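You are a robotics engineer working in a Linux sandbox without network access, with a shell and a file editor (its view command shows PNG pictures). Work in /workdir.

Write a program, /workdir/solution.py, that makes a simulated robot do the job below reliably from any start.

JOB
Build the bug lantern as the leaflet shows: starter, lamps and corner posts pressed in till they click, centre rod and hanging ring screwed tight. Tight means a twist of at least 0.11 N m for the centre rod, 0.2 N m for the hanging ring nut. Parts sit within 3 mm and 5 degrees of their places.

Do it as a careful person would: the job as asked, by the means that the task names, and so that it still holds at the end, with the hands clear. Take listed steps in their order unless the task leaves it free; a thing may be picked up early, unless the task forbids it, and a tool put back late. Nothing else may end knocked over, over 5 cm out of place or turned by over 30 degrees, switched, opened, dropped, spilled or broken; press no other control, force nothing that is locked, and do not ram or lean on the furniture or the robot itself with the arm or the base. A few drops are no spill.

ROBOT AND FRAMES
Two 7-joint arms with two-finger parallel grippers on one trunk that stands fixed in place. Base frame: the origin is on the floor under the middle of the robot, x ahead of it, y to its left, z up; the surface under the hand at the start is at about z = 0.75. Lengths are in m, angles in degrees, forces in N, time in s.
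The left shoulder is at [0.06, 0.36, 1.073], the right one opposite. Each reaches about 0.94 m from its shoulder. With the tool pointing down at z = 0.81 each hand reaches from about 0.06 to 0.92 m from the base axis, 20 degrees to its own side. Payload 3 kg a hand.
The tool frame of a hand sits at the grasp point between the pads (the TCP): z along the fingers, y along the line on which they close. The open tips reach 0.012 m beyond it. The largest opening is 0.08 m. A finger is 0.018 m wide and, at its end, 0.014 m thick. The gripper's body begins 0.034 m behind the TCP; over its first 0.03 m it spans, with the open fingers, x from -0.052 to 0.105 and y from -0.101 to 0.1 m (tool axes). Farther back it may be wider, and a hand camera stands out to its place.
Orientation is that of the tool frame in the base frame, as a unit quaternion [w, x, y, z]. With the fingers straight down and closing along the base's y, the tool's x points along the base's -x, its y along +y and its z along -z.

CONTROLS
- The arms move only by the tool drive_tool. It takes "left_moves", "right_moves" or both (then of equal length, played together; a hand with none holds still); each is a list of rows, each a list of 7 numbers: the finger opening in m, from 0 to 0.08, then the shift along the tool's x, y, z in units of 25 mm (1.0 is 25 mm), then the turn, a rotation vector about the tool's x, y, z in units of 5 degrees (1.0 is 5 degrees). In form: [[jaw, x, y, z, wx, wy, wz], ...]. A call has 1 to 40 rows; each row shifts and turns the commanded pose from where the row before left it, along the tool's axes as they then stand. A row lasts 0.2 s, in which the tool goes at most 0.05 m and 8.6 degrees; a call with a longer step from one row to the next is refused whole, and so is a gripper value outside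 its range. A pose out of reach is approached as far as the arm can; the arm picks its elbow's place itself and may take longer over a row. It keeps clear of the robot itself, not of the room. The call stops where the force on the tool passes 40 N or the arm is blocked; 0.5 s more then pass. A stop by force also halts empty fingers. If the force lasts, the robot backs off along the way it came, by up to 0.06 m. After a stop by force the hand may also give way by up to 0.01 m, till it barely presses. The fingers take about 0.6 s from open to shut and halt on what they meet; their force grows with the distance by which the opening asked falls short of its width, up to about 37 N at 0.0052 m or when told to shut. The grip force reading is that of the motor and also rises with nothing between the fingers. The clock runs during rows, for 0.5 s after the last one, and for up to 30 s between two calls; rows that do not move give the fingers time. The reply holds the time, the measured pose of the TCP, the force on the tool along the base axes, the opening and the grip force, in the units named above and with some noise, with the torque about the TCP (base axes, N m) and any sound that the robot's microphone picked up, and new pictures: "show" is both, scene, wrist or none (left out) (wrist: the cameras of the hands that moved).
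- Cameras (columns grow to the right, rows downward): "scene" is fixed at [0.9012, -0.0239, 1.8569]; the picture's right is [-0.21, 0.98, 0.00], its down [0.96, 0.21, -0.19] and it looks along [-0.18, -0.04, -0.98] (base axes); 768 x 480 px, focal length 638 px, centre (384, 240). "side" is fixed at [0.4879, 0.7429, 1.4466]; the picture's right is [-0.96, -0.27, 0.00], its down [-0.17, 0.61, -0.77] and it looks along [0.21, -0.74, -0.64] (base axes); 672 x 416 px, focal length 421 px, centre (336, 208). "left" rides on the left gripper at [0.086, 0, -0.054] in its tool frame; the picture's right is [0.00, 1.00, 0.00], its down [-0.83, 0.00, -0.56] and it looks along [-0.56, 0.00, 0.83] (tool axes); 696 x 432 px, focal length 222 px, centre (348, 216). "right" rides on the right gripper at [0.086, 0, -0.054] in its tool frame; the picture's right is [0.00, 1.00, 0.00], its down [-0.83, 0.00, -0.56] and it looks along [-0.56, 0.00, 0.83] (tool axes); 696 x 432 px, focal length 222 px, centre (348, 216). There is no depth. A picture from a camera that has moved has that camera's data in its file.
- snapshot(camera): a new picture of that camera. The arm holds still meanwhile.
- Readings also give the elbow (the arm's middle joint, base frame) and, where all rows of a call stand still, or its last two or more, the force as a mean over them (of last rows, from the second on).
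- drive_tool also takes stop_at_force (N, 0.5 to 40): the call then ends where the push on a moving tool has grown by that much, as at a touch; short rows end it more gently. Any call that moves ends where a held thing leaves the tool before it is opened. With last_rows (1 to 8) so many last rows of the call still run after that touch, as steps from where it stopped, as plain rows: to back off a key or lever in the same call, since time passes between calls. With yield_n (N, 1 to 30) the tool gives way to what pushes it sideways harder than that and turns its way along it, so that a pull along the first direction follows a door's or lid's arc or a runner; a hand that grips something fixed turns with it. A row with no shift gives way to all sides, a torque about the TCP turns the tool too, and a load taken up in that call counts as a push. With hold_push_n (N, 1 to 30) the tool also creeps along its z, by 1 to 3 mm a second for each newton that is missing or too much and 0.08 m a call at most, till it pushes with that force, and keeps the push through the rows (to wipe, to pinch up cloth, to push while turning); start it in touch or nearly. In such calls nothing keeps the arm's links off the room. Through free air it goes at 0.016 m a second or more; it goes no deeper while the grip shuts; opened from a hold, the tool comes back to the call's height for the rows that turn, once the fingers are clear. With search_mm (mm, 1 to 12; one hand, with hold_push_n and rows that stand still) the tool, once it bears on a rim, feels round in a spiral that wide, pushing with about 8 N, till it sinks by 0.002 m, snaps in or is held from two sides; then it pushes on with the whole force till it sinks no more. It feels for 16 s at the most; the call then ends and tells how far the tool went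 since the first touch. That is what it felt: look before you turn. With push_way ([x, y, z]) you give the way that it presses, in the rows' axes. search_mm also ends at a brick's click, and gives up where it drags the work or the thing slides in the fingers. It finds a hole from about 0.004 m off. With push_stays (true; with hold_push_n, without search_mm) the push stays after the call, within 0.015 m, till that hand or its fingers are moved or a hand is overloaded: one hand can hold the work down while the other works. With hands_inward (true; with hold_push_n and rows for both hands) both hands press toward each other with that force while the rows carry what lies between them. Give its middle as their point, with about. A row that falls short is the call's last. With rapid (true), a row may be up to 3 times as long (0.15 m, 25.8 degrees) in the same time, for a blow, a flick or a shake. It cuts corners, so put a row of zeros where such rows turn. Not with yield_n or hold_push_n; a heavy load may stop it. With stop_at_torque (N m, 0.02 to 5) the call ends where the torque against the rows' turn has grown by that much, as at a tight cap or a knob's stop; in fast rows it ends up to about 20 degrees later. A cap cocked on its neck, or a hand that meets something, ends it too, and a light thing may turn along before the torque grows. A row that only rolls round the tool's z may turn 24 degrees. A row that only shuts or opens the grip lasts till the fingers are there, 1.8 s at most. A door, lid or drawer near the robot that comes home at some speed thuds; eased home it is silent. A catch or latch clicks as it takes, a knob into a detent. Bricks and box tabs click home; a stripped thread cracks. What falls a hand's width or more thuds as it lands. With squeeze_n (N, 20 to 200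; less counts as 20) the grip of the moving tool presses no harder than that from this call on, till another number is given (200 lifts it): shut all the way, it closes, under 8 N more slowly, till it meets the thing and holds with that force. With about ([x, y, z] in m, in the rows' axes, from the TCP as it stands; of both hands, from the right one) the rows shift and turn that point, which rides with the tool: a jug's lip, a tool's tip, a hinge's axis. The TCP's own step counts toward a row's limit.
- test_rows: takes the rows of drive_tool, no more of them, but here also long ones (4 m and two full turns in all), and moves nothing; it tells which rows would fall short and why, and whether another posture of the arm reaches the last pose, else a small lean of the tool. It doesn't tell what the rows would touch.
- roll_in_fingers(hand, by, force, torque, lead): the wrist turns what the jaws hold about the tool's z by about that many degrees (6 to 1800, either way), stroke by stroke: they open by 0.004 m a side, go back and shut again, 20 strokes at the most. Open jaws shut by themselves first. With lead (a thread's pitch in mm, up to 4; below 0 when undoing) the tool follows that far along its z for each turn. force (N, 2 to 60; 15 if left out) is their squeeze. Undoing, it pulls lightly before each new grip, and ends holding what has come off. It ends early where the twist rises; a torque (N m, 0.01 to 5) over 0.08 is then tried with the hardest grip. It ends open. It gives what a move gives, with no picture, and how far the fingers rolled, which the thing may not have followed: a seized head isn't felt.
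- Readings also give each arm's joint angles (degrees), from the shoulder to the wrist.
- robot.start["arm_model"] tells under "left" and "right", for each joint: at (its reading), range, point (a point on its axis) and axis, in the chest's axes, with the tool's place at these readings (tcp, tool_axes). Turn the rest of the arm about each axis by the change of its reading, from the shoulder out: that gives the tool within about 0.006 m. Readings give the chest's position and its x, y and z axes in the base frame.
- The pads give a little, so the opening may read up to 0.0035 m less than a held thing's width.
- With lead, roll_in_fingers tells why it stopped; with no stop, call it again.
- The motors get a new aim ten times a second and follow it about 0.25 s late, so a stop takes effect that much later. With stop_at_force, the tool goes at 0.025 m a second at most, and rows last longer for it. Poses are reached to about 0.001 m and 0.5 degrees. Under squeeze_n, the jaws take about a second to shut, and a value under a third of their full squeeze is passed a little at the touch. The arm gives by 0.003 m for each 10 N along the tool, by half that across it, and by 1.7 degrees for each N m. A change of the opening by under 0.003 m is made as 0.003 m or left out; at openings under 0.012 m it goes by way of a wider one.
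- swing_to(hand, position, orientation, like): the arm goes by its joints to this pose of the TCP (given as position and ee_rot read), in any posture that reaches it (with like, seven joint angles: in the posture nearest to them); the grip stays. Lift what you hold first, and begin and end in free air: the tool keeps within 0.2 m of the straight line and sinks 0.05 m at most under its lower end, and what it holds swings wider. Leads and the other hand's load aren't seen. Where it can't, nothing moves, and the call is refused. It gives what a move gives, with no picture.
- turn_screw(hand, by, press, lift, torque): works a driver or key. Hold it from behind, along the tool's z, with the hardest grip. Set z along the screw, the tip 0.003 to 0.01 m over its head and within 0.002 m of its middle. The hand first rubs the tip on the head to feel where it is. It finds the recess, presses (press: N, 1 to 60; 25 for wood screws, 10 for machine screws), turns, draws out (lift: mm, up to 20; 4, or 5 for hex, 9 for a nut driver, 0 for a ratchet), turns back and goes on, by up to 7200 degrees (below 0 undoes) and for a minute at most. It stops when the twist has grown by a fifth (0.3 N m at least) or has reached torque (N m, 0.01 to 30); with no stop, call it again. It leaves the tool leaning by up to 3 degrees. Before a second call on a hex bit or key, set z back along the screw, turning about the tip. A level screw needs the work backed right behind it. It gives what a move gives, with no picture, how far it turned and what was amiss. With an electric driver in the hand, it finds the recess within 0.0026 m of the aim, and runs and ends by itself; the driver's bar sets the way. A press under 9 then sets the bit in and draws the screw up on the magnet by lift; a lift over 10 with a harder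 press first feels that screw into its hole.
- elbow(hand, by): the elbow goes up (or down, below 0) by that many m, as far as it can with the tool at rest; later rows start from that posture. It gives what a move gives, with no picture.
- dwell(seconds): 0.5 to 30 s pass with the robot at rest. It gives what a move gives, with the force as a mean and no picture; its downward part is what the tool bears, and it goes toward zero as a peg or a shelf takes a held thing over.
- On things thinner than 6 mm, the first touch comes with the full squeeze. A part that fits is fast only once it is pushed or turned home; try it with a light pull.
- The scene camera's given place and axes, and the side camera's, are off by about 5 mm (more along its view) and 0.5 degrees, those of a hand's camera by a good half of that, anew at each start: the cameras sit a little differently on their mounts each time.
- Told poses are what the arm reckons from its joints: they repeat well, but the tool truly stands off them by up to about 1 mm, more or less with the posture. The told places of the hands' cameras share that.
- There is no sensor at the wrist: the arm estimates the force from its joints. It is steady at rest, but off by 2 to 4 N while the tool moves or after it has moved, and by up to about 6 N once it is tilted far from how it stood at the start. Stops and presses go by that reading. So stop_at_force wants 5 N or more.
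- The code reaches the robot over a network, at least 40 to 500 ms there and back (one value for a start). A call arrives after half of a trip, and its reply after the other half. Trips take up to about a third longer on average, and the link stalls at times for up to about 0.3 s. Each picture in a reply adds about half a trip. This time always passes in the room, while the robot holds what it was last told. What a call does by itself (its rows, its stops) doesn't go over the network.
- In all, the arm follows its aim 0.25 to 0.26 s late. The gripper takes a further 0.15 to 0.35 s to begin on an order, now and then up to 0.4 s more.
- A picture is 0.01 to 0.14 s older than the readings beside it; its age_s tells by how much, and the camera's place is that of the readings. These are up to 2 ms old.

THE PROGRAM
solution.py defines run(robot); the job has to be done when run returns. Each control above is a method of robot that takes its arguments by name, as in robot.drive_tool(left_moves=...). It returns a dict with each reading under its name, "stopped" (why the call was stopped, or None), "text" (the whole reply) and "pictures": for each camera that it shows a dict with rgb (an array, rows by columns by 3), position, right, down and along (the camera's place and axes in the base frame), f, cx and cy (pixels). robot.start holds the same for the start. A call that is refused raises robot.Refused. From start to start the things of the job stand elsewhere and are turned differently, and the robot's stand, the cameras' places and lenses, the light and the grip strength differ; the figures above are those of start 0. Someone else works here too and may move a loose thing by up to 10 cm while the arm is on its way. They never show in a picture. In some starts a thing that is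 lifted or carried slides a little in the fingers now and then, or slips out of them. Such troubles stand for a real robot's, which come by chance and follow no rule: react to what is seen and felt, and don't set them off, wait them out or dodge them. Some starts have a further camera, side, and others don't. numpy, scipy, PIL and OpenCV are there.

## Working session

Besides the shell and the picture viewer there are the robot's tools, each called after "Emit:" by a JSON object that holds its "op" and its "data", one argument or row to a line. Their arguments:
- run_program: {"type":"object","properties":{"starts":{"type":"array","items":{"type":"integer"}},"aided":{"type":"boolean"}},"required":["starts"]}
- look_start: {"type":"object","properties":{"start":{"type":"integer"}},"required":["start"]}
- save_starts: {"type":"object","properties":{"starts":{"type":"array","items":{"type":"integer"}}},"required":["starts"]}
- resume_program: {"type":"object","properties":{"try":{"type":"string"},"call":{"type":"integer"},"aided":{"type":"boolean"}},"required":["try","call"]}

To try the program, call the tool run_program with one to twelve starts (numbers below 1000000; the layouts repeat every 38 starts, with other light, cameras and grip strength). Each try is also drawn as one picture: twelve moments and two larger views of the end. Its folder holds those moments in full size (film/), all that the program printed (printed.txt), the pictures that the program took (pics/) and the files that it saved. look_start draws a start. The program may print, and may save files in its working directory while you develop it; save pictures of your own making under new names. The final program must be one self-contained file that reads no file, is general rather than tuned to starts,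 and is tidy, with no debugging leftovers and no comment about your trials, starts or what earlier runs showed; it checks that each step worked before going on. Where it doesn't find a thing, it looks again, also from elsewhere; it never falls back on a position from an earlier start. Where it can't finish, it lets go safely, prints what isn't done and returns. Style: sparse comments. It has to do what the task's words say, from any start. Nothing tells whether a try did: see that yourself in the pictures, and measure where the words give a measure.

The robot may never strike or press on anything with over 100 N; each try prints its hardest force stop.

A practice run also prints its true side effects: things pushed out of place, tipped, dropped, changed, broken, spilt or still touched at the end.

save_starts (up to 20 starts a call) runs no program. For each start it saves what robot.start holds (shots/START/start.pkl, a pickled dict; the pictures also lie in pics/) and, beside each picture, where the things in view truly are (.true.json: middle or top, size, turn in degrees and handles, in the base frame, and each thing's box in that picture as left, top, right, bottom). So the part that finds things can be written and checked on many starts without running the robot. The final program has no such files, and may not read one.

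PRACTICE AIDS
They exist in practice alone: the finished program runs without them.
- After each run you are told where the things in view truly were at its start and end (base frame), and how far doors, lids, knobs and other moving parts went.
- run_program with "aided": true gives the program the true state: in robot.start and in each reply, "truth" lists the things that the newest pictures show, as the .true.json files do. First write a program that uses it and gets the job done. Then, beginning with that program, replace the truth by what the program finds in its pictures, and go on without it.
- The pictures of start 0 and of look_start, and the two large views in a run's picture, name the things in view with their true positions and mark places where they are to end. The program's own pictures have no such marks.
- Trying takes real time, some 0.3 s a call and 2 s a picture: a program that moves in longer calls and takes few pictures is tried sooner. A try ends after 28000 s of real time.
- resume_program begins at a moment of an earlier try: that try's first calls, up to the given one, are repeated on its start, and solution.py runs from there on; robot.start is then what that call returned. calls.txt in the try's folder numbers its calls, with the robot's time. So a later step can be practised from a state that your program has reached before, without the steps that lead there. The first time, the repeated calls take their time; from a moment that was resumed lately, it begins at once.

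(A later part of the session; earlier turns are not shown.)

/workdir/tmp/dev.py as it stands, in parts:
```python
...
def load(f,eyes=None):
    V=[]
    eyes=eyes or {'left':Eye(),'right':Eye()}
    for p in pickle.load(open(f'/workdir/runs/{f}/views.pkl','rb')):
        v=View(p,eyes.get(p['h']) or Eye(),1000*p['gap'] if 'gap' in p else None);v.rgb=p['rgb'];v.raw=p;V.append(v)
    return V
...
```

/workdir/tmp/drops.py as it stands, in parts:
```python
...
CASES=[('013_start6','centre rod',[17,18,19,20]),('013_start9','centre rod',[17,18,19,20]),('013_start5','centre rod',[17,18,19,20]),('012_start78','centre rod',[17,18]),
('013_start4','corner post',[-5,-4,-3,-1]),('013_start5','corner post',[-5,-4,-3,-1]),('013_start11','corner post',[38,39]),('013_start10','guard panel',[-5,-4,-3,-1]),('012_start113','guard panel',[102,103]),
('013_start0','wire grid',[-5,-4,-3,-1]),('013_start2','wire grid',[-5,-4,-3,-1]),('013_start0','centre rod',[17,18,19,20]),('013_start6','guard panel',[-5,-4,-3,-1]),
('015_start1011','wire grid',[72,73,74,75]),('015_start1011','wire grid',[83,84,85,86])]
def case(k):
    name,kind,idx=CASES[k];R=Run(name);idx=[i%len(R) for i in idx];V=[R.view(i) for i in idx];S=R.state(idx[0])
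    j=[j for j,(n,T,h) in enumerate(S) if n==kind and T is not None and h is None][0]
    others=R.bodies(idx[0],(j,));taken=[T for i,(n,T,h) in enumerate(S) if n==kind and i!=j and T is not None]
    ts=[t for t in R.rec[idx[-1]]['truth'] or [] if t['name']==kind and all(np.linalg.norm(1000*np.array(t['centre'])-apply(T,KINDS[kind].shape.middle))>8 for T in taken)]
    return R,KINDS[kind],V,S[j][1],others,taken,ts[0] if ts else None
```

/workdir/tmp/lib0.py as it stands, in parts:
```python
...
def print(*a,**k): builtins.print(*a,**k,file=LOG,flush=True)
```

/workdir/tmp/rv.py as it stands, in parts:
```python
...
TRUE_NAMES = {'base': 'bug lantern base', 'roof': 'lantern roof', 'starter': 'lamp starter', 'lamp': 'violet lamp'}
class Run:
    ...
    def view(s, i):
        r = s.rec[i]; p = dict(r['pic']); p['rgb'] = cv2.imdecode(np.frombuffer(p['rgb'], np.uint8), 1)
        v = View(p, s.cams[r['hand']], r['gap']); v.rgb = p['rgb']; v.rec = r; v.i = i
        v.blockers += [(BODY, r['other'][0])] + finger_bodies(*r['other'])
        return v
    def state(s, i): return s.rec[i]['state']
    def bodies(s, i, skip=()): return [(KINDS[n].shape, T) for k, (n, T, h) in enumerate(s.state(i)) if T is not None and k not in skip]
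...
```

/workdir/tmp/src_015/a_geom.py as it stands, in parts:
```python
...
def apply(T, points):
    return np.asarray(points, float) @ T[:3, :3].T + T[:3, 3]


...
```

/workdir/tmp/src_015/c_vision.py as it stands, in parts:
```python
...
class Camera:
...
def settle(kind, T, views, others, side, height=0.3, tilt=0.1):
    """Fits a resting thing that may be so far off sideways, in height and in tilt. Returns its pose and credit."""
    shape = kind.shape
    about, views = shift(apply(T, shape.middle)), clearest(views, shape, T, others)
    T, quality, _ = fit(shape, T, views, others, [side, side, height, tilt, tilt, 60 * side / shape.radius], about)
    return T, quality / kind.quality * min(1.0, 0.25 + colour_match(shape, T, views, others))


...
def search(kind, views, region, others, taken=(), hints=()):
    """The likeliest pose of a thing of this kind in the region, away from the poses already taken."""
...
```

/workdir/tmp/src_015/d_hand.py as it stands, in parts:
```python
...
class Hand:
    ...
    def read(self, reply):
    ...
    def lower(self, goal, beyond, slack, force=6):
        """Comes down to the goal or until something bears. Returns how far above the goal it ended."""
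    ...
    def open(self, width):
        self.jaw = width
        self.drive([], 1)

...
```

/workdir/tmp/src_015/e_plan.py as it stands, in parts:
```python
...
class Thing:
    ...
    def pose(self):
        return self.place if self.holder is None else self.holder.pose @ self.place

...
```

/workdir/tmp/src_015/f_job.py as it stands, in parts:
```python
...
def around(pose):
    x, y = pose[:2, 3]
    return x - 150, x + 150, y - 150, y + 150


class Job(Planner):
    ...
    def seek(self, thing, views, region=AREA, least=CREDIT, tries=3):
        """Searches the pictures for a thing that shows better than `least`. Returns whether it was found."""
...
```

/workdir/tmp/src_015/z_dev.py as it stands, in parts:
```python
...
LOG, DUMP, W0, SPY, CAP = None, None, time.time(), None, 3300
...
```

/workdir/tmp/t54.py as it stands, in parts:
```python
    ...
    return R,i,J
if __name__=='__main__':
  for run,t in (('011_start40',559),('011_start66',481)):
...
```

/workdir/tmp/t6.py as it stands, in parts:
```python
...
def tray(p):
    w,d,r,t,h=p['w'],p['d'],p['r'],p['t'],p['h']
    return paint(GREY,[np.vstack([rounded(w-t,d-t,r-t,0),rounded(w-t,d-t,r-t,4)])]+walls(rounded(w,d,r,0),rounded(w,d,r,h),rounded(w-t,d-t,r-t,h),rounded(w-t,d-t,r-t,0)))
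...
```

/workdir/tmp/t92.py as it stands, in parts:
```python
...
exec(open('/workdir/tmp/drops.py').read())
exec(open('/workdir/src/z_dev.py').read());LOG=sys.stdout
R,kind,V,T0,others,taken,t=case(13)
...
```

```bash
cd /workdir; cat > tmp/t93.py <<'E'
import re,glob,sys,collections,numpy as np
S=collections.defaultdict(list)
for d in sorted(sum([glob.glob(f'/workdir/runs/{r}_*') for r in sys.argv[1:]],[])):
    stage='survey'; L=open(d+'/log.txt').read().split('\n')
    for i,l in enumerate(L):
        m=re.search(r'(PICK|PLACE) (.*?) (left|right)',l)
        if m: stage=m.group(1)[:2].lower()+' '+m.group(2).split()[-1]
        m=re.search(r'  (refit|showing) (.*?) (\d\.\d\d)',l)
        if m: S[(stage,m.group(1)[:4],m.group(2).split()[-1])].append((float(m.group(3)),d[-4:]))
        m=re.search(r'sight0 (\d\.\d\d)',l)
        if m: S[(stage,'sight','')].append((float(m.group(1)),d[-4:]))
        m=re.search(r'watcher .*\] (\d\.\d+)',l)
        if m: S[(stage,'watch','')].append((float(m.group(1)),d[-4:]))
for k,v in S.items():
    v.sort(); 
    if v[0][0]<(0.5 if k[1]=='sight' else 0.72): print('%-28s n=%3d med %.2f low'%(' '.join(k),len(v),v[len(v)//2][0]),' '.join('%.2f/%s'%a for a in v[:4]))
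E
python3 tmp/t93.py 015
```

```text
pi base refi base            n= 50 med 1.00 low 0.19/1011 0.85/1008 0.88/1010 0.91/1010
pi rod show rod              n= 48 med 0.93 low 0.57/1010 0.59/1001 0.63/1002 0.64/1001
pl rod show rod              n= 12 med 1.03 low 0.67/1010 0.80/1000 0.80/1002 0.95/1006
pi starter refi starter      n= 16 med 1.32 low 0.27/1003 0.51/1003 0.54/1003 1.22/1007
pi lamp refi lamp            n= 99 med 1.12 low 0.66/1004 0.84/1008 0.89/1003 0.90/1002
pi lamp sight                n= 58 med 0.58 low 0.09/1011 0.11/1001 0.13/1005 0.15/1009
pl lamp sight                n= 33 med 0.63 low 0.48/1001 0.53/1003 0.54/1006 0.54/1007
pl grid show grid            n= 24 med 1.18 low 0.43/1010 0.50/1010 0.57/1001 0.62/1008
pl post refi base            n= 52 med 0.81 low 0.60/1007 0.65/1001 0.65/1001 0.65/1007
pi roof refi roof            n= 13 med 1.04 low 0.40/1000 0.96/1010 0.98/1000 0.98/1007
pl roof sight                n= 16 med 0.66 low 0.34/1010 0.58/1010 0.61/1007 0.62/1000
pl roof watch                n= 16 med 0.95 low 0.70/1000 0.80/1002 0.83/1008 0.84/1005
pi ring sight                n= 30 med 0.65 low 0.32/1002 0.35/1008 0.41/1001 0.41/1008
pl ring watch                n= 13 med 0.81 low 0.57/1003 0.60/1003 0.63/1003 0.66/1009
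pl ring sight                n= 13 med 0.59 low 0.44/1003 0.46/1003 0.48/1004 0.50/1009
```

```bash
cd /workdir/tmp; cat > mkcases.py <<'E'
exec(open('/workdir/tmp/rv.py').read())
import re
out=[]
MANUAL={('015_start1011','wire grid'):[661.7,57.8,784.6],('015_start1004','lamp'):[801,-258,768.8],('015_start1007','lamp'):[673.8,-426.4,765.4],('015_start1011','lamp'):[897,-412.1,756.5],
('015_start1007','guard panel'):[696.8,259.3,816.3],('015_start1010','corner post'):[844.6,240.6,813.7]}
for d in sorted(sum([glob.glob(f'/workdir/runs/{r}_*') for r in sys.argv[1:]],[])):
    name=os.path.basename(d); L=open(d+'/log.txt').read().split('\n'); R=None; armed=False; views=[]
    for l in L:
        if 'LET FALL' in l or ('SETBACK' in l and 'left the tool' in l): armed=True; views=[]
        elif armed and ' view ' in l: views.append(int(l.split()[4]))
        elif armed and '  seek ' in l:
            armed=False; kind=re.search(r'seek (.*?) \d\.\d\d',l).group(1)
            if len(views)!=4 or kind not in STEPS: continue
            R=R or Run(name); S=R.state(views[0])
            js=[j for j,(n,T,h) in enumerate(S) if n==kind and T is not None and h is None]
            if not js: continue
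            j=max(js,key=lambda j:S[j][1][2,3])
            taken=[T for i,(n,T,h) in enumerate(S) if n==kind and i!=j and T is not None]
            ts=[t for t in R.rec[views[-1]]['truth'] or [] if t['name']==TRUE_NAMES.get(kind,kind) and all(np.linalg.norm(1000*np.array(t['centre'])-apply(T,KINDS[kind].shape.middle))>8 for T in taken)]
            c=1000*np.array(ts[0]['centre']) if ts else MANUAL.get((name,kind))
            if c is None: continue
            out.append(dict(name=name,kind=kind,j=j,recs=[R.rec[i] for i in views],idx=views,centre=np.array(c),tilt=ts[0]['tilt'] if ts else -1,yaw=ts[0]['yaw'] if ts else -1))
            print(len(out)-1,name,kind,views[0],np.round(c),out[-1]['tilt'],out[-1]['yaw'],'held at',S[j][1][:3,3].round())
os.makedirs('cases',exist_ok=True)
for c in out: pickle.dump(c,open('cases/%s_%03d.pkl'%(c['name'],c['idx'][0]),'wb'))
E
OMP_NUM_THREADS=1 python3 mkcases.py 013 014 015 2>&1 | sed 's/\. / /g; s/  */ /g' | grep -v lamp; ls cases | wc -l
```

```text
0 014_start0 centre rod 18 [ 934 -291 759.] 88 88.0 held at [ 877 -260 909.]
1 014_start13 wire grid 56 [718 207 804.] 4 0.0 held at [686 246 907.]
2 014_start13 wire grid 61 [716 154 812.] 12 0.0 held at [718 154 884.]
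3 014_start13 corner post 95 [904 170 768.] 96 -145.0 held at [848 239 874.]
4 014_start13 guard panel 114 [719 378 801.] 27 -1.0 held at [700 386 903.]
7 014_start15 centre rod 17 [ 958 -170 759.] 88 142.0 held at [ 806 -182 906.]
8 014_start18 centre rod 17 [ 749 -269 829.] 44 2.0 held at [ 849 -233 908.]
9 014_start18 corner post 74 [750 373 764.] 90 -15.0 held at [768 345 906.]
10 014_start18 corner post 95 [744 514 768.] 98 90.0 held at [755 361 941.]
11 014_start18 guard panel 115 [669 456 806.] 3 0.0 held at [674 417 910.]
13 014_start21 centre rod 17 [ 704 -299 763.] 88 -108.0 held at [ 859 -316 909.]
14 014_start21 centre rod 22 [ 691 -284 763.] 89 -106.0 held at [ 782 -323 914.]
15 014_start3 centre rod 17 [ 739 -363 769.] 90 -43.0 held at [ 739 -301 912.]
16 014_start3 wire grid 67 [676 294 801.] 20 0.0 held at [676 264 908.]
17 014_start3 corner post 72 [903 488 760.] 90 143.0 held at [851 473 910.]
18 014_start3 guard panel 165 [654 334 805.] 14 -1.0 held at [640 347 906.]
19 014_start9 centre rod 17 [ 721 -270 763.] 89 98.0 held at [ 806 -290 890.]
23 015_start1007 guard panel 101 [697 259 816.] -1 -1 held at [669 259 892.]
24 015_start1010 corner post 105 [845 241 814.] -1 -1 held at [845 241 884.]
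26 015_start1011 wire grid 72 [662 58 785.] -1 -1 held at [668 105 863.]
27
```

```bash
cd /workdir/tmp; cat > mk2.py <<'E'
exec(open('/workdir/tmp/drops.py').read())
for k in range(13):
    name,kind,idx=CASES[k];R,K,V,T0,others,taken,t=case(k)
    if len(idx)<4 or t is None: print('skip',CASES[k]);continue
    idx=[i%len(R) for i in idx];S=R.state(idx[0]);j=[j for j,(n,T,h) in enumerate(S) if n==kind and T is not None and h is None][0]
    pickle.dump(dict(name=name,kind=kind,j=j,recs=[R.rec[i] for i in idx],idx=idx,centre=1000*np.array(t['centre']),tilt=t['tilt'],yaw=t['yaw']),open('cases/%s_%03d.pkl'%(name,idx[0]),'wb'))
    print(name,kind,idx,t['centre'],t['tilt'],t['yaw'],T0[:3,3])
E
OMP_NUM_THREADS=1 python3 mk2.py
cat > bench.py <<'E'
exec(open('/workdir/tmp/rv.py').read())
exec(open('/workdir/src/z_dev.py').read());LOG=open(os.devnull,'w')
def setup(f):
    c=pickle.load(open(f,'rb'));R=Run.__new__(Run);R.rec=c['recs'];R.cams={h:Camera() for h in('left','right')}
    for r in R.rec: R.cams[r['hand']].mount,R.cams[r['hand']].wood=r['mount'],r['wood']
    d=pickle.load(open('/workdir/shots/%d/start.pkl'%(int(c['name'].split('start')[1])%38),'rb'))
    J=Job(type('R',(),{'start':d,'Refused':Exception}))
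    for th,(name,T,h) in zip(J.things,R.state(0)): th.place,th.holder=T,None
    for th,(name,T,h) in zip(J.things,R.state(0)):
        if h in('base','rack','tray') and T is not None: th.put(T,getattr(J,h));th.done=h=='base'
    J.middle=(J.rack.pose[1,3]+J.tray.pose[1,3])/2;p=J.things[c['j']];p.fallen=True
    return c,J,p,[R.view(i) for i in range(len(R))]
if __name__=='__main__':
  n=int(sys.argv[1]);bad=0;tot=0
  for f in sorted(glob.glob('/workdir/tmp/cases/*.pkl')):
    c,J,p,V=setup(f)
    if not any(k in c['kind'] or k in f for k in sys.argv[2:]): continue
    T0=p.pose;out=[];t0=time.process_time()
    for _ in range(n):
        p.put(T0);p.fallen=True
        ok=J.seek(p,V,around(T0),GOOD-0.1)
        e=np.linalg.norm(apply(p.pose,p.kind.shape.middle)-c['centre']) if ok else 999
        cr=settle(p.kind,p.pose,V,J.bodies(p),.5)[1] if ok else 0
        out.append('%s%.0f/%.2f%s'%('' if e<5.5 else '!',e,cr,'v' if ok and p.pose[2,2]<-.3 else ''));bad+=e>=5.5;tot+=1
    print(os.path.basename(f)[:-4],c['kind'].split()[-1],c['tilt'],' '.join(out),'%.0fs'%((time.process_time()-t0)/n),flush=True)
  print('bad',bad,'of',tot)
E
export OMP_NUM_THREADS=1; (timeout 570 python3 bench.py 2 grid panel lamp > b1.txt 2>&1 &  timeout 570 python3 bench.py 2 rod post > b2.txt 2>&1; wait); cat b1.txt b2.txt
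```

```text
013_start6 centre rod [17, 18, 19, 20] [0.714, -0.217, 0.763] 89 -47.0 [ 805.89 -227.58  903.34]
013_start9 centre rod [17, 18, 19, 20] [0.723, -0.272, 0.763] 88 -102.0 [ 805.75 -275.38  902.59]
013_start5 centre rod [17, 18, 19, 20] [0.749, -0.178, 0.826] 48 6.0 [ 806.18 -174.81  905.39]
skip ('012_start78', 'centre rod', [17, 18])
013_start4 corner post [33, 34, 35, 37] [0.797, 0.347, 0.764] 90 -140.0 [843.6  321.13 903.71]
013_start5 corner post [43, 44, 45, 47] [0.755, 0.482, 0.764] 90 -80.0 [794.1  469.48 903.24]
skip ('013_start11', 'corner post', [38, 39])
013_start10 guard panel [78, 79, 80, 82] [0.677, 0.294, 0.804] 19 0.0 [666.16 256.9  903.84]
skip ('012_start113', 'guard panel', [102, 103])
013_start0 wire grid [23, 24, 25, 27] [0.668, 0.201, 0.804] 4 0.0 [666.25 201.92 903.87]
013_start2 wire grid [28, 29, 30, 32] [0.668, 0.203, 0.804] 0 0.0 [667.94 203.37 904.6 ]
013_start0 centre rod [17, 18, 19, 20] [0.805, -0.325, 0.834] 0 17.0 [ 807.11 -324.45  903.64]
013_start6 guard panel [55, 56, 57, 59] [0.666, 0.358, 0.806] 0 0.0 [665.48 356.1  905.12]
013_start0_023 grid 4 2/0.67 2/0.69 7s
013_start10_078 panel 19 1/0.86 0/0.86 42s
013_start2_028 grid 0 0/1.18 0/1.18 5s
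013_start6_055 panel 0 2/0.87 2/0.91 9s
014_start13_056 grid 4 3/0.62 3/0.62 10s
014_start13_061 grid 12 0/0.87 0/0.96 11s
014_start13_114 panel 27 0/0.98 0/0.97 38s
014_start14_061 lamp 92 1/0.96 1/0.95 9s
014_start14_098 lamp 92 1/0.93 1/0.95 9s
014_start18_115 panel 3 2/0.44 2/0.69 10s
014_start2_035 lamp 92 2/1.20 2/1.21 7s
014_start3_067 grid 20 !43/0.57 !55/0.40 41s
014_start3_165 panel 14 0/0.88 0/0.90 44s
014_start9_041 lamp 92 2/1.31 1/1.28 4s
015_start1004_032 lamp -1 !999/0.00 !999/0.00 34s
013_start0_017 rod 0 3/1.01 3/1.00 6s
013_start4_033 post 90 1/1.13 1/1.12 7s
013_start5_017 rod 48 2/1.17 2/1.16 7s
013_start5_043 post 90 1/1.23 1/1.22 6s
013_start6_017 rod 89 1/1.13 1/1.15 5s
013_start9_017 rod 88 3/0.85 3/0.77 14s
014_start0_018 rod 88 1/1.01 1/1.00 6s
014_start13_095 post 96 1/1.25 1/1.25 6s
014_start15_017 rod 88 1/0.92 1/1.01 8s
014_start18_017 rod 44 2/1.06 !7/0.83 39s
014_start18_074 post 90 1/1.19 1/1.18 10s
014_start18_095 post 98 1/1.22 1/1.22 10s
014_start21_017 rod 88 2/0.99 2/0.99 10s
014_start21_022 rod 89 1/0.89 3/0.91 10s
014_start3_017 rod 90 !6/0.98 1/0.91 10s
014_start3_072 post 90 1/0.89 1/0.90 21s
014_start9_017 rod 89 !7/0.99 1/1.14 8s
015_start1010_105 post -1 1/1.37 1/1.38 6s
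bad 3 of 36
```

```bash
cd /workdir; ls; wc -l src/*; cat tmp/build.sh; cat src/a_geom.py src/b_shapes.py
```

```text
__pycache__
pics
runs
shots
solution.py
src
start0
tmp
   216 src/a_geom.py
   223 src/b_shapes.py
   364 src/c_vision.py
   181 src/d_hand.py
   477 src/e_plan.py
   624 src/f_job.py
    44 src/y_drop.py
   147 src/z_dev.py
  2276 total
#!/bin/bash
cd /workdir
if [ "$1" = final ]; then cat src/[a-f]_*.py | grep -v '# dev$' > solution.py; else cat src/[a-f]_*.py src/z_dev.py $1 > solution.py; fi
python3 -m py_compile solution.py && wc -l solution.py
"""Builds the bug lantern in the leaflet's order. Lengths are in mm, angles in degrees."""
import collections
import contextlib
import functools
import itertools
from dataclasses import dataclass, replace

import cv2
import numpy as np
from scipy.optimize import least_squares
from scipy.spatial import ConvexHull, cKDTree
from scipy.spatial.transform import Rotation

X, Y, Z = np.eye(3)
TABLE = 750.0
RNG = np.random.default_rng(1)


# ---------------------------------------------------------------- geometry

def unit(v):
    return v / (np.linalg.norm(v, axis=-1, keepdims=True) + 1e-12)


def shift(*p):
    T = np.eye(4)
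    T[:3, 3] = np.hstack(p)
    return T


def turn(axis, angle=1.0):
    T = np.eye(4)
    T[:3, :3] = Rotation.from_rotvec(np.multiply(axis, angle), degrees=True).as_matrix()
    return T


def frame(p, x, y, z):
    T = shift(p)
    T[:3, :3] = np.column_stack([x, y, z])
    return T


def inv(T):
    return frame(-T[:3, :3].T @ T[:3, 3], *T[:3, :3])


def apply(T, points):
    return np.asarray(points, float) @ T[:3, :3].T + T[:3, 3]


def twist(d):
    return shift(d[:3]) @ turn(d[3:])


def untwist(T):
    return np.r_[T[:3, 3], Rotation.from_matrix(T[:3, :3]).as_rotvec(degrees=True)]


def apart(A, B):
    d = untwist(inv(A) @ B)
    return np.linalg.norm(d[:3]), np.linalg.norm(d[3:])


def above(T, height):
    return shift(0, 0, height) @ T


def spun(T, point, axis, angle):
    return shift(point) @ turn(axis, angle) @ shift(-np.asarray(point)) @ T


def angle_between(a, b):
    return np.degrees(np.arccos(np.clip(np.sum(a * b, -1), -1, 1)))


def yaw_of(T):
    return np.degrees(np.arctan2(T[1, 0], T[0, 0]))


def wrap(angle, period=360):
    return (angle + period / 2) % period - period / 2


def box(x0, x1, y0, y1, z0, z1):
    return np.array(list(itertools.product((x0, x1), (y0, y1), (z0, z1))), float)


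def disc(r, z, sides=16):
    a = np.arange(sides) * 2 * np.pi / sides
    r = r * 2 / (1 + np.cos(np.pi / sides))
    return np.column_stack([r * np.cos(a), r * np.sin(a), np.full(sides, float(z))])


def drum(r, z0, z1):
    return np.vstack([disc(r, z0), disc(r, z1)])


def rounded(w, d, r, z):
    a = np.radians([0, 30, 60, 90])
    arc = np.column_stack([w - r + r * np.cos(a), d - r + r * np.sin(a), np.full(4, float(z))])
    return np.vstack([arc, arc[::-1] * [-1, 1, 1], arc * [-1, -1, 1], arc[::-1] * [1, -1, 1]])


def oblong(w, d, z):
    return np.array([[w, d, z], [-w, d, z], [-w, -d, z], [w, -d, z]], float)


def walls(*outlines):
    """The convex pieces of a closed wall whose cross-section runs through the given outlines."""
    rings = np.array(outlines)
    return [np.vstack([rings[:, i - 1], rings[:, i]]) for i in range(rings.shape[1])]


def chamfered(wall, z0, z1):
    return (0, z0), (0, z1), (0.25 * wall, z1), (wall, z1 - wall), (wall, z0)


def socket(w, d, wall, z0, z1):
    return walls(*[oblong(w - inset, d - inset, z) for inset, z in chamfered(wall, z0, z1)])


def sleeve(r, wall, z0, z1):
    return walls(*[disc(r - inset, z, 12) for inset, z in chamfered(wall, z0, z1)])


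def paint(colour, solids, T=np.eye(4)):
    return [(apply(T, s), colour) for s in solids]


GREEN, CREAM, BLACK, GREY, WOOD, VIOLET, BRASS, STEEL, RED, WHITE, PAD = range(11)
COLOURS = np.array([(40, 68, 40), (195, 175, 145), (32, 30, 30), (155, 140, 122), (160, 112, 68), (120, 88, 145),
                    (185, 125, 35), (135, 122, 105), (160, 35, 30), (175, 165, 150), (55, 48, 48)], float)


class Shape:
    """A union of coloured convex solids, with points sampled along its edges and over its skin."""

    def __init__(self, solids, pitch=2.0):
        self.solids, self.pitch = solids, pitch
        planes, edges, skin = [], [], []
        for points, _ in solids:
            hull = ConvexHull(points)
            faces = np.unique(np.round(hull.equations, 3) + 0.0, axis=0)
            planes.append(faces)
            for i, corners in enumerate(hull.simplices):
                for k, j in enumerate(hull.neighbors[i]):
                    n1, n2 = hull.equations[i, :3], hull.equations[j, :3]
                    if j > i and n1 @ n2 < 0.995:
                        a, b = points[np.delete(corners, k)]
                        n = max(1, round(np.linalg.norm(b - a) / pitch))
                        along = a + np.outer((np.arange(n) + 0.5) / n, b - a)
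                        edges.append(np.hstack([along, np.tile(np.r_[unit(b - a), n1, n2], (n, 1))]))
            low, high = points.min(0), points.max(0)
            lattice = np.stack(np.meshgrid(*[np.linspace(a, b, int((b - a) / 7) + 2) for a, b in zip(low, high)]), -1)
            lattice = lattice.reshape(-1, 3)
            height = lattice @ faces[:, :3].T + faces[:, 3]
            lattice -= height.max(1, keepdims=True) * faces[height.argmax(1), :3]
            on = (abs(height.max(1)) < 4) & ((lattice @ faces[:, :3].T + faces[:, 3]).max(1) < 0.2)
            skin += [points, lattice[on]]
        most = max(map(len, planes))
        self.planes = np.array([np.resize(p, (most, 4)) for p in planes], np.float32)
        self.colours = np.array([c for _, c in solids])
        self.low = np.array([p.min(0) for p, _ in solids], np.float32)
        self.high = np.array([p.max(0) for p, _ in solids], np.float32)
        edges = np.vstack(edges)
        self.edges = edges[RNG.permutation(len(edges))].reshape(-1, 4, 3)
        skin = np.vstack(skin + [edges[:, :3]])
        self.skin = skin[np.unique(np.round(skin / 4), axis=0, return_index=True)[1]]
        self.middle = (self.low.min(0) + self.high.max(0)).astype(float) / 2
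        self.radius = np.linalg.norm(self.skin - self.middle, axis=1).max()

    def holds(self, points, depth):
        """How many of the points lie so deep inside."""
        near = points[np.linalg.norm(points - self.middle, axis=1) < self.radius]
        return sum(((near @ p[:, :3].T + p[:, 3]).max(1) < -depth).sum() for p in self.planes)

    def cast(self, origin, rays):
        """For the rays that hit: their indices, distances, colours and the normals there."""
        origin, rays = origin.astype(np.float32), rays.astype(np.float32)
        to = self.middle - origin
        near = np.flatnonzero((rays @ to) ** 2 > to @ to - self.radius ** 2 - 1)
        slope = 1 / (rays[near] + 1e-9)
        enter, leave = np.zeros((1, 1), np.float32), np.full((1, 1), 1e5, np.float32)
        for k in range(3):
            a, b = (np.outer(slope[:, k], bound[:, k] - origin[k]) for bound in (self.low, self.high))
            enter, leave = np.maximum(enter, np.minimum(a, b)), np.minimum(leave, np.maximum(a, b))
        r, s = np.nonzero(enter <= leave)
        r = near[r]
        rate = np.einsum('nkj,nj->nk', self.planes[s, :, :3], rays[r]) + 1e-9
        t = -(self.planes[:, :, :3] @ origin + self.planes[:, :, 3])[s] / rate
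        face = np.where(rate < 0, t, -1e9).argmax(1)
        enter = t[np.arange(len(r)), face]
        hit = np.flatnonzero((enter < np.where(rate > 0, t, 1e9).min(1)) & (enter > 0))
        hit = hit[np.argsort(enter[hit])]
        hit = hit[np.unique(r[hit], return_index=True)[1]]
        return r[hit], enter[hit], self.colours[s[hit]], self.planes[s[hit], face[hit], :3]


def joined(bodies):
    return Shape([(apply(T, s), c) for shape, T in bodies for s, c in shape.solids], bodies[0][0].pitch)


def skin_of(bodies):
    return np.vstack([apply(T, shape.skin) for shape, T in bodies] or [np.zeros(3)]).astype(np.float32)


def cast(origin, rays, bodies):
    """Distance, colour, normal and body index of what each ray meets first; bodies are (shape, pose) pairs."""
    depth = np.where(rays[:, 2] < -0.05, (TABLE - 0.5 - origin[2]) / np.minimum(rays[:, 2], -0.05), 1e4)
    colour, normal, owner = np.full(len(rays), WOOD), np.tile(Z, (len(rays), 1)), np.full(len(rays), -1)
    for k, (shape, T) in enumerate(bodies):
        i, t, c, n = shape.cast(apply(inv(T), origin), rays @ T[:3, :3])
        first = (t < depth[i]) | (owner[i] < 0)
        i = i[first]
        depth[i], colour[i], normal[i], owner[i] = t[first], c[first], n[first] @ T[:3, :3].T, k
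    return depth, colour, normal, owner


# ---------------------------------------------------------------- the hand and the kit

def finger_shape():
    def slab(x, *section):
        return np.array([(s * x, y, z) for y, z in section for s in (-1, 1)])

    body = [slab(8.75, (9.55, 10), (14.5, 10), (14.6, -5.5), (9.55, -5.5)),
            slab(9.4, (8.1, -5.5), (15.3, -5.5), (26.2, -21.8), (17.1, -21.8)),
            slab(9.4, (12.5, -24), (26.2, -21.8), (26.2, -34), (11, -34))]
    return paint(PAD, [slab(8.75, (0, 10), (9.55, 10), (9.55, -5.2), (0, -5.2))]) + paint(WHITE, body)


def finger_pair(gap):
    """Both fingers, with only those edges that stand out clearly in the hand's own camera."""
    shape = Shape([((s + [0, gap / 2, 0]) * [1, side, 1], c) for s, c in finger_shape() for side in (1, -1)], 1.0)
    y, z, lengthwise = abs(shape.edges[:, 0, 1]) - gap / 2, shape.edges[:, 0, 2], abs(shape.edges[:, 1, 1]) < 0.9
    shape.edges = shape.edges[(y > 2.5) & ((z > -19) | ((y > 20) & (z > -30) & lengthwise))]
    return shape


FINGERS = [Shape([(s * [1, side, 1], c) for s, c in finger_shape()], 3.0) for side in (1, -1)]
HAND_BOXES = [(-20, 20, -103, 103, -48, -34), (-26, 26, -104, 104, -104, -48), (-53, -26, -17, 17, -82, -44),
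              (74, 114, -15, 15, -84, -46), (26, 56, -8, 8, -100, -76), (56, 80, -8, 8, -90, -66),
              (-45, 45, -45, 45, -260, -94), (-75, -20, -80, -20, -150, -104)]
FINGER_BOXES = [(-9, 9, 0, 14.6, -5.5, 11), (-9.5, 9.5, 8, 20.5, -14, -5.5), (-9.5, 9.5, 11, 26.2, -34, -14)]
LINK = 62.0
PALM = Shape(paint(WHITE, [box(-15, 15, -100, 100, -60, -34)]), 20.0)
BODY = Shape(paint(WHITE, [box(*b) for b in HAND_BOXES]), 6.0)


def finger_bodies(tool, gap):
    return [(FINGERS[0], tool @ shift(0, gap / 2, 0)), (FINGERS[1], tool @ shift(0, -gap / 2, 0))]


FLOOR = 30.0
QUARTERS = [turn(Z, a) for a in (0, 90, 180, 270)]
HALVES = QUARTERS[::2]
ROUND = [turn(Z, a) for a in range(0, 360, 30)]


def base_solids():
    slab = [rounded(78.5, 78.5, 1, 0), rounded(81.5, 81.5, 4, 3), rounded(81.5, 81.5, 4, 28.5),
            rounded(80, 80, 2.5, FLOOR)]
    solids = paint(GREEN, [np.vstack(slab)])
    for T in QUARTERS:
        solids += paint(GREEN, socket(13.3, 13.3, 3, FLOOR, 44), T @ shift(66, 66, 0))
        solids += paint(GREEN, [box(62.2, 70, -52.7, 52.7, FLOOR, 43.7)], T)
    for T in HALVES:
        solids += paint(BLACK, socket(48.5, 5, 3, FLOOR, 42), T @ shift(0, 28.5, 0))
        solids += paint(CREAM, socket(12.5, 19.5, 3.1, FLOOR, 43), T @ shift(34, 0, 0))
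    return solids + paint(CREAM, sleeve(13.4, 2.8, FLOOR, 41), shift(0, -48, 0)) + paint(STEEL, [drum(3.1, FLOOR, 41)])


def tray_solids():
    rim = walls(rounded(125.5, 165.5, 13, 0), rounded(125.5, 165.5, 13, 11.5), rounded(123.5, 163.5, 11, 11.5),
                rounded(123.5, 163.5, 11, 0))
    return paint(GREY, [np.vstack([rounded(123.5, 163.5, 11, 0), rounded(123.5, 163.5, 11, 4)])] + rim)


def plate_solids(colour, w, h, bars, bar):
    rails = [box(-w, w, -1.5, 1.5, 0, 13.5), box(-w, w, -1.5, 1.5, h - 13.5, h)]
    rails += [box(x, x + 8, -1.5, 1.5, 13.5, h - 13.5) for x in (-w, w - 8)]
    places = np.linspace(8 - w, w - 8, bars + 2)[1:-1]
    return paint(colour, rails + [box(x - bar, x + bar, -1.2, 1.2, 13.5, h - 13.5) for x in places])


def lamp_solids():
    tube = np.vstack([disc(6.25, 24, 12), disc(6.25, 99, 12), disc(4.7, 103, 12), disc(2, 105, 12)])
    return paint(CREAM, [box(-8.8, 8.8, -16, 16, 0, 24)]) + paint(VIOLET, [tube + [0, 7.2, 0], tube - [0, 7.2, 0]])


def ring_solids():
    hoop = walls(*[disc(13.6 + 2.2 * np.cos(a), 2.2 * np.sin(a), 14) for a in np.arange(10) * np.pi / 5])
    return paint(BRASS, [drum(12, 0, 16.5)]) + paint(BRASS, hoop, shift(0, 0, 31) @ turn(Y, 90))


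def roof_solids():
    boss = walls(disc(13.8, 17), disc(13.8, 36), disc(3.6, 36), disc(3.6, 17))
    return paint(GREEN, [np.vstack([oblong(84, 84, 0), oblong(84, 84, 8.3), oblong(12, 12, 22)])] + boss)


ROD_SLOT = shift(95, -45, 4)
SLOTS = {('rack', 'wire grid'): [shift(-42, y, 4) for y in (-126, -76)],
         ('rack', 'corner post'): [shift(85, y, 4) for y in (-120, -40, 40, 120)],
         ('rack', 'guard panel'): [shift(-42, y, 4) for y in (-22, 28, 78, 128)],
         ('tray', 'centre rod'): [ROD_SLOT]}


def rack_solids():
    sizes = {'wire grid': (48, 4.6), 'corner post': (13.2, 13.2), 'guard panel': (63, 4.6)}
    return tray_solids() + [s for name, size in sizes.items() for T in SLOTS['rack', name]
                            for s in paint(GREY, socket(*size, 2.6, 0, 16), T)]


def holder_solids():
    lamps = [s for x in (30, 90) for s in paint(GREY, socket(12, 19.5, 3, 4, 12), shift(x, -110, 0))]
    return tray_solids() + lamps + paint(GREY, sleeve(11, 3, 0, 21), ROD_SLOT)


BASE = Shape(base_solids())
RACK = Shape(rack_solids(), 4.0)
TRAY = Shape(holder_solids(), 3.0)
LEAFLET = Shape(paint(CREAM, [box(0, 2, -210, 210, 0, 297)], turn(Y, 29)), 4.0)
ROD = Shape(paint(STEEL, [drum(7, 0, 89), drum(9.2, 89, 114.5), drum(2.5, 114.5, 160)]))
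STARTER = Shape(paint(CREAM, [drum(10.4, 0, 20.3), drum(10.4, 27.3, 34)]) + paint(RED, [drum(10.4, 20.3, 27.3)]), 1.0)
LAMP = Shape(lamp_solids(), 1.5)
GRID = Shape(plate_solids(STEEL, 45, 100, 0, 0), 1.5)
POST = Shape(paint(BLACK, [box(-5.1, 5.1, -5.1, 5.1, 0, 120)] + [apply(T, box(2.6, 10, 2.6, 10, 0, 120)) for T in QUARTERS]))
PANEL = Shape(plate_solids(GREEN, 60, 104, 8, 1.5))
ROOF = Shape(roof_solids())
RING = Shape(ring_solids(), 1.0)


def resting(shape, *turns):
    """The poses in which the shape rests on the origin after each of these turns."""
    poses = [T @ shift(-shape.middle) for T in turns]
    return [shift(0, 0, -apply(T, shape.skin)[:, 2].min()) @ T for T in poses]


def perches(shape, lying, dips, axis=Y):
    """Poses in which a shape that lies like this may be propped on other things."""
    return [above(T, height) for dip, T in zip(dips, resting(shape, *[turn(axis, dip) @ lying for dip in dips]))
            for height in (0, 16)[:1 + (abs(dip) < 15)]]


def either_end_up(turns, height):
    return turns + [T @ shift(0, 0, height) @ turn(X, 180) for T in turns]


def plate_perches(shape):
    return perches(shape, ON_EDGE, (0, 10, 22, 35, 52, 70), X) + perches(shape, ON_EDGE, (8, 20))


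@dataclass(eq=False)
class Spot:
    """A place to grip a part: its x and z, the width there and the ways the jaws may lie round the part's axis.
    It is amid if the part runs on evenly to both sides."""
    x: float
    z: float
    width: float
    spins: list
    cost: float = 0.0
    amid: bool = False


@dataclass(eq=False)
class Kind:
    """turns leave it looking the same; seats are in the base's frame; depth is how far it goes in and lean how far
    the hand may lean while fitting it; from a tilt of `rights` it drops back on its foot; tight is in N m; lying, it
    may be tilted by `rocks` from its rests; quality is the share of its edges that a clear picture shows; swivel is
    how far it may be turned on the table."""
    name: str
    shape: Shape
    turns: list
    rests: list
    spots: list = ()
    seats: list = ()
    depth: float = 0.0
    fastening: str = 'loose'
    lean: float = 40.0
    rights: float = 0.0
    tight: float = 0.0
    rocks: float = 0.1
    quality: float = 0.6
    swivel: float = 180.0
    perches: list = ()
    more_spots: list = ()
    propped: bool = False

    @property
    def plate(self):
        return self.shape in (GRID, PANEL)

    @property
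    def long(self):
        """Whether there is room for both hands on it."""
        return self.plate or self.shape in (ROD, POST)

    def fallen(self):
        return replace(self, rests=[*self.rests, *self.perches], spots=[*self.spots, *self.more_spots], rocks=4, propped=True)


UP, FLAT, ON_EDGE = np.eye(4), turn(Y, 90), turn(X, 90)
CROSSWISE, LENGTHWISE = QUARTERS[1::2], [turn(X, 90), turn(X, -90)]
RING_RESTS = (0, 0), (0, 14), (20, 9), (-20, 9), (38, 0), (-38, 0), (90, -5)
KINDS = {k.name: k for k in [
    Kind('base', BASE, [UP], [UP], [Spot(x, 46.5, 67, HALVES) for x in (28, -28)]),
    Kind('rack', RACK, [UP], [UP], swivel=30),
    Kind('tray', TRAY, [UP], [UP], swivel=30),
    Kind('leaflet', LEAFLET, [UP], [UP], swivel=30),
    Kind('centre rod', ROD, ROUND, resting(ROD, UP, turn(Y, 88.6)),
         [Spot(0, 134, 5, ROUND), Spot(0, 102, 18.4, ROUND, 2), Spot(0, 70, 14, ROUND, 1, True)],
         [shift(0, 0, 36)], 5, 'screw', 64, tight=0.11, perches=perches(ROD, FLAT, (0, -8, 8, -18, 18, -30, -45, -62)),
         more_spots=[Spot(0, z, 14, ROUND, 1, z > 10) for z in (8, 23, 38, 54)] + [Spot(0, 150, 5, ROUND, 1)]),
    Kind('starter', STARTER, ROUND, resting(STARTER, UP, FLAT),
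         [Spot(0, 27, 20.8, ROUND), Spot(0, 31, 20.8, ROUND, 0.7), Spot(0, 17, 34, LENGTHWISE, 4)],
         [shift(0, -48, FLOOR)], 11, 'press', 40, 16, perches=perches(STARTER, FLAT, (0, -25, 25))),
    Kind('lamp', LAMP, HALVES, resting(LAMP, UP, turn(Y, 92), turn(X, 91.6)),
         [Spot(0, 12, 32, HALVES), Spot(0, 12, 17.6, CROSSWISE, 0.3)]
         + [Spot(0, z, 27, HALVES, 0, 50 < z < 80) for z in (42, 61, 76, 91)]
         + [Spot(0, z, 12.5, CROSSWISE, 0.3, z == 61) for z in (61, 88)],
         [T @ shift(34, 0, FLOOR) for T in HALVES], 13, 'press',
         perches=[T for lying in (FLAT, FLAT @ turn(Z, 90)) for T in perches(LAMP, lying, (-10, 10, -25, 25))]),
    Kind('wire grid', GRID, either_end_up(HALVES, 100), resting(GRID, UP, ON_EDGE),
         [Spot(x, z, 3, HALVES, abs(x) / 40 + (z - 96) / 6)
          for x in (0, 8, -8, 16, -16, 24, -24, 34, -34, 42, -42) for z in (96, 101)],
         [T @ shift(0, 29, FLOOR) for T in HALVES], 12, lean=55, perches=plate_perches(GRID)),
    Kind('corner post', POST, either_end_up(QUARTERS, 120), resting(POST, UP, FLAT),
         [Spot(0, z, 20, QUARTERS) for z in (104, 16)] + [Spot(0, 60, 20, QUARTERS, 1, True)],
         [T @ shift(66, 66, FLOOR) for T in QUARTERS], 15, 'press', perches=perches(POST, FLAT, (0, 7, 17, 30, 48, 68)),
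         more_spots=[Spot(0, z, 20, QUARTERS, 1, 10 < z < 110) for z in (6, 24, 36, 48, 72, 84, 96, 114)]),
    Kind('guard panel', PANEL, either_end_up(HALVES, 104), resting(PANEL, UP, ON_EDGE),
         [Spot(x, 100, 3, HALVES, abs(x) / 40) for x in (0, 18, -18, 28, -28, 37, -37)] + [Spot(0, 110, 3, HALVES, 30)],
         [T @ shift(0, 66, 44) for T in QUARTERS], 106, lean=55, perches=plate_perches(PANEL)),
    Kind('roof', ROOF, QUARTERS, [UP], [Spot(0, 36, 27.6, ROUND)], [shift(0, 0, 144)], 46, quality=0.75,
         perches=perches(ROOF, UP, (3, 8, 18))),
    Kind('hanging ring', RING, HALVES, resting(RING, UP, *[turn(Y, 90 + dip) @ turn(Z, roll) for roll, dip in RING_RESTS]),
         [Spot(0, 45, 4.4, CROSSWISE), Spot(0, 11, 24, ROUND), Spot(0, 23.4, 46.8, LENGTHWISE, 4)],
         [shift(0, 0, 186) @ T for T in ROUND[:6]], 4, 'screw', 25, 23, tight=0.2, rocks=4),
]}
```

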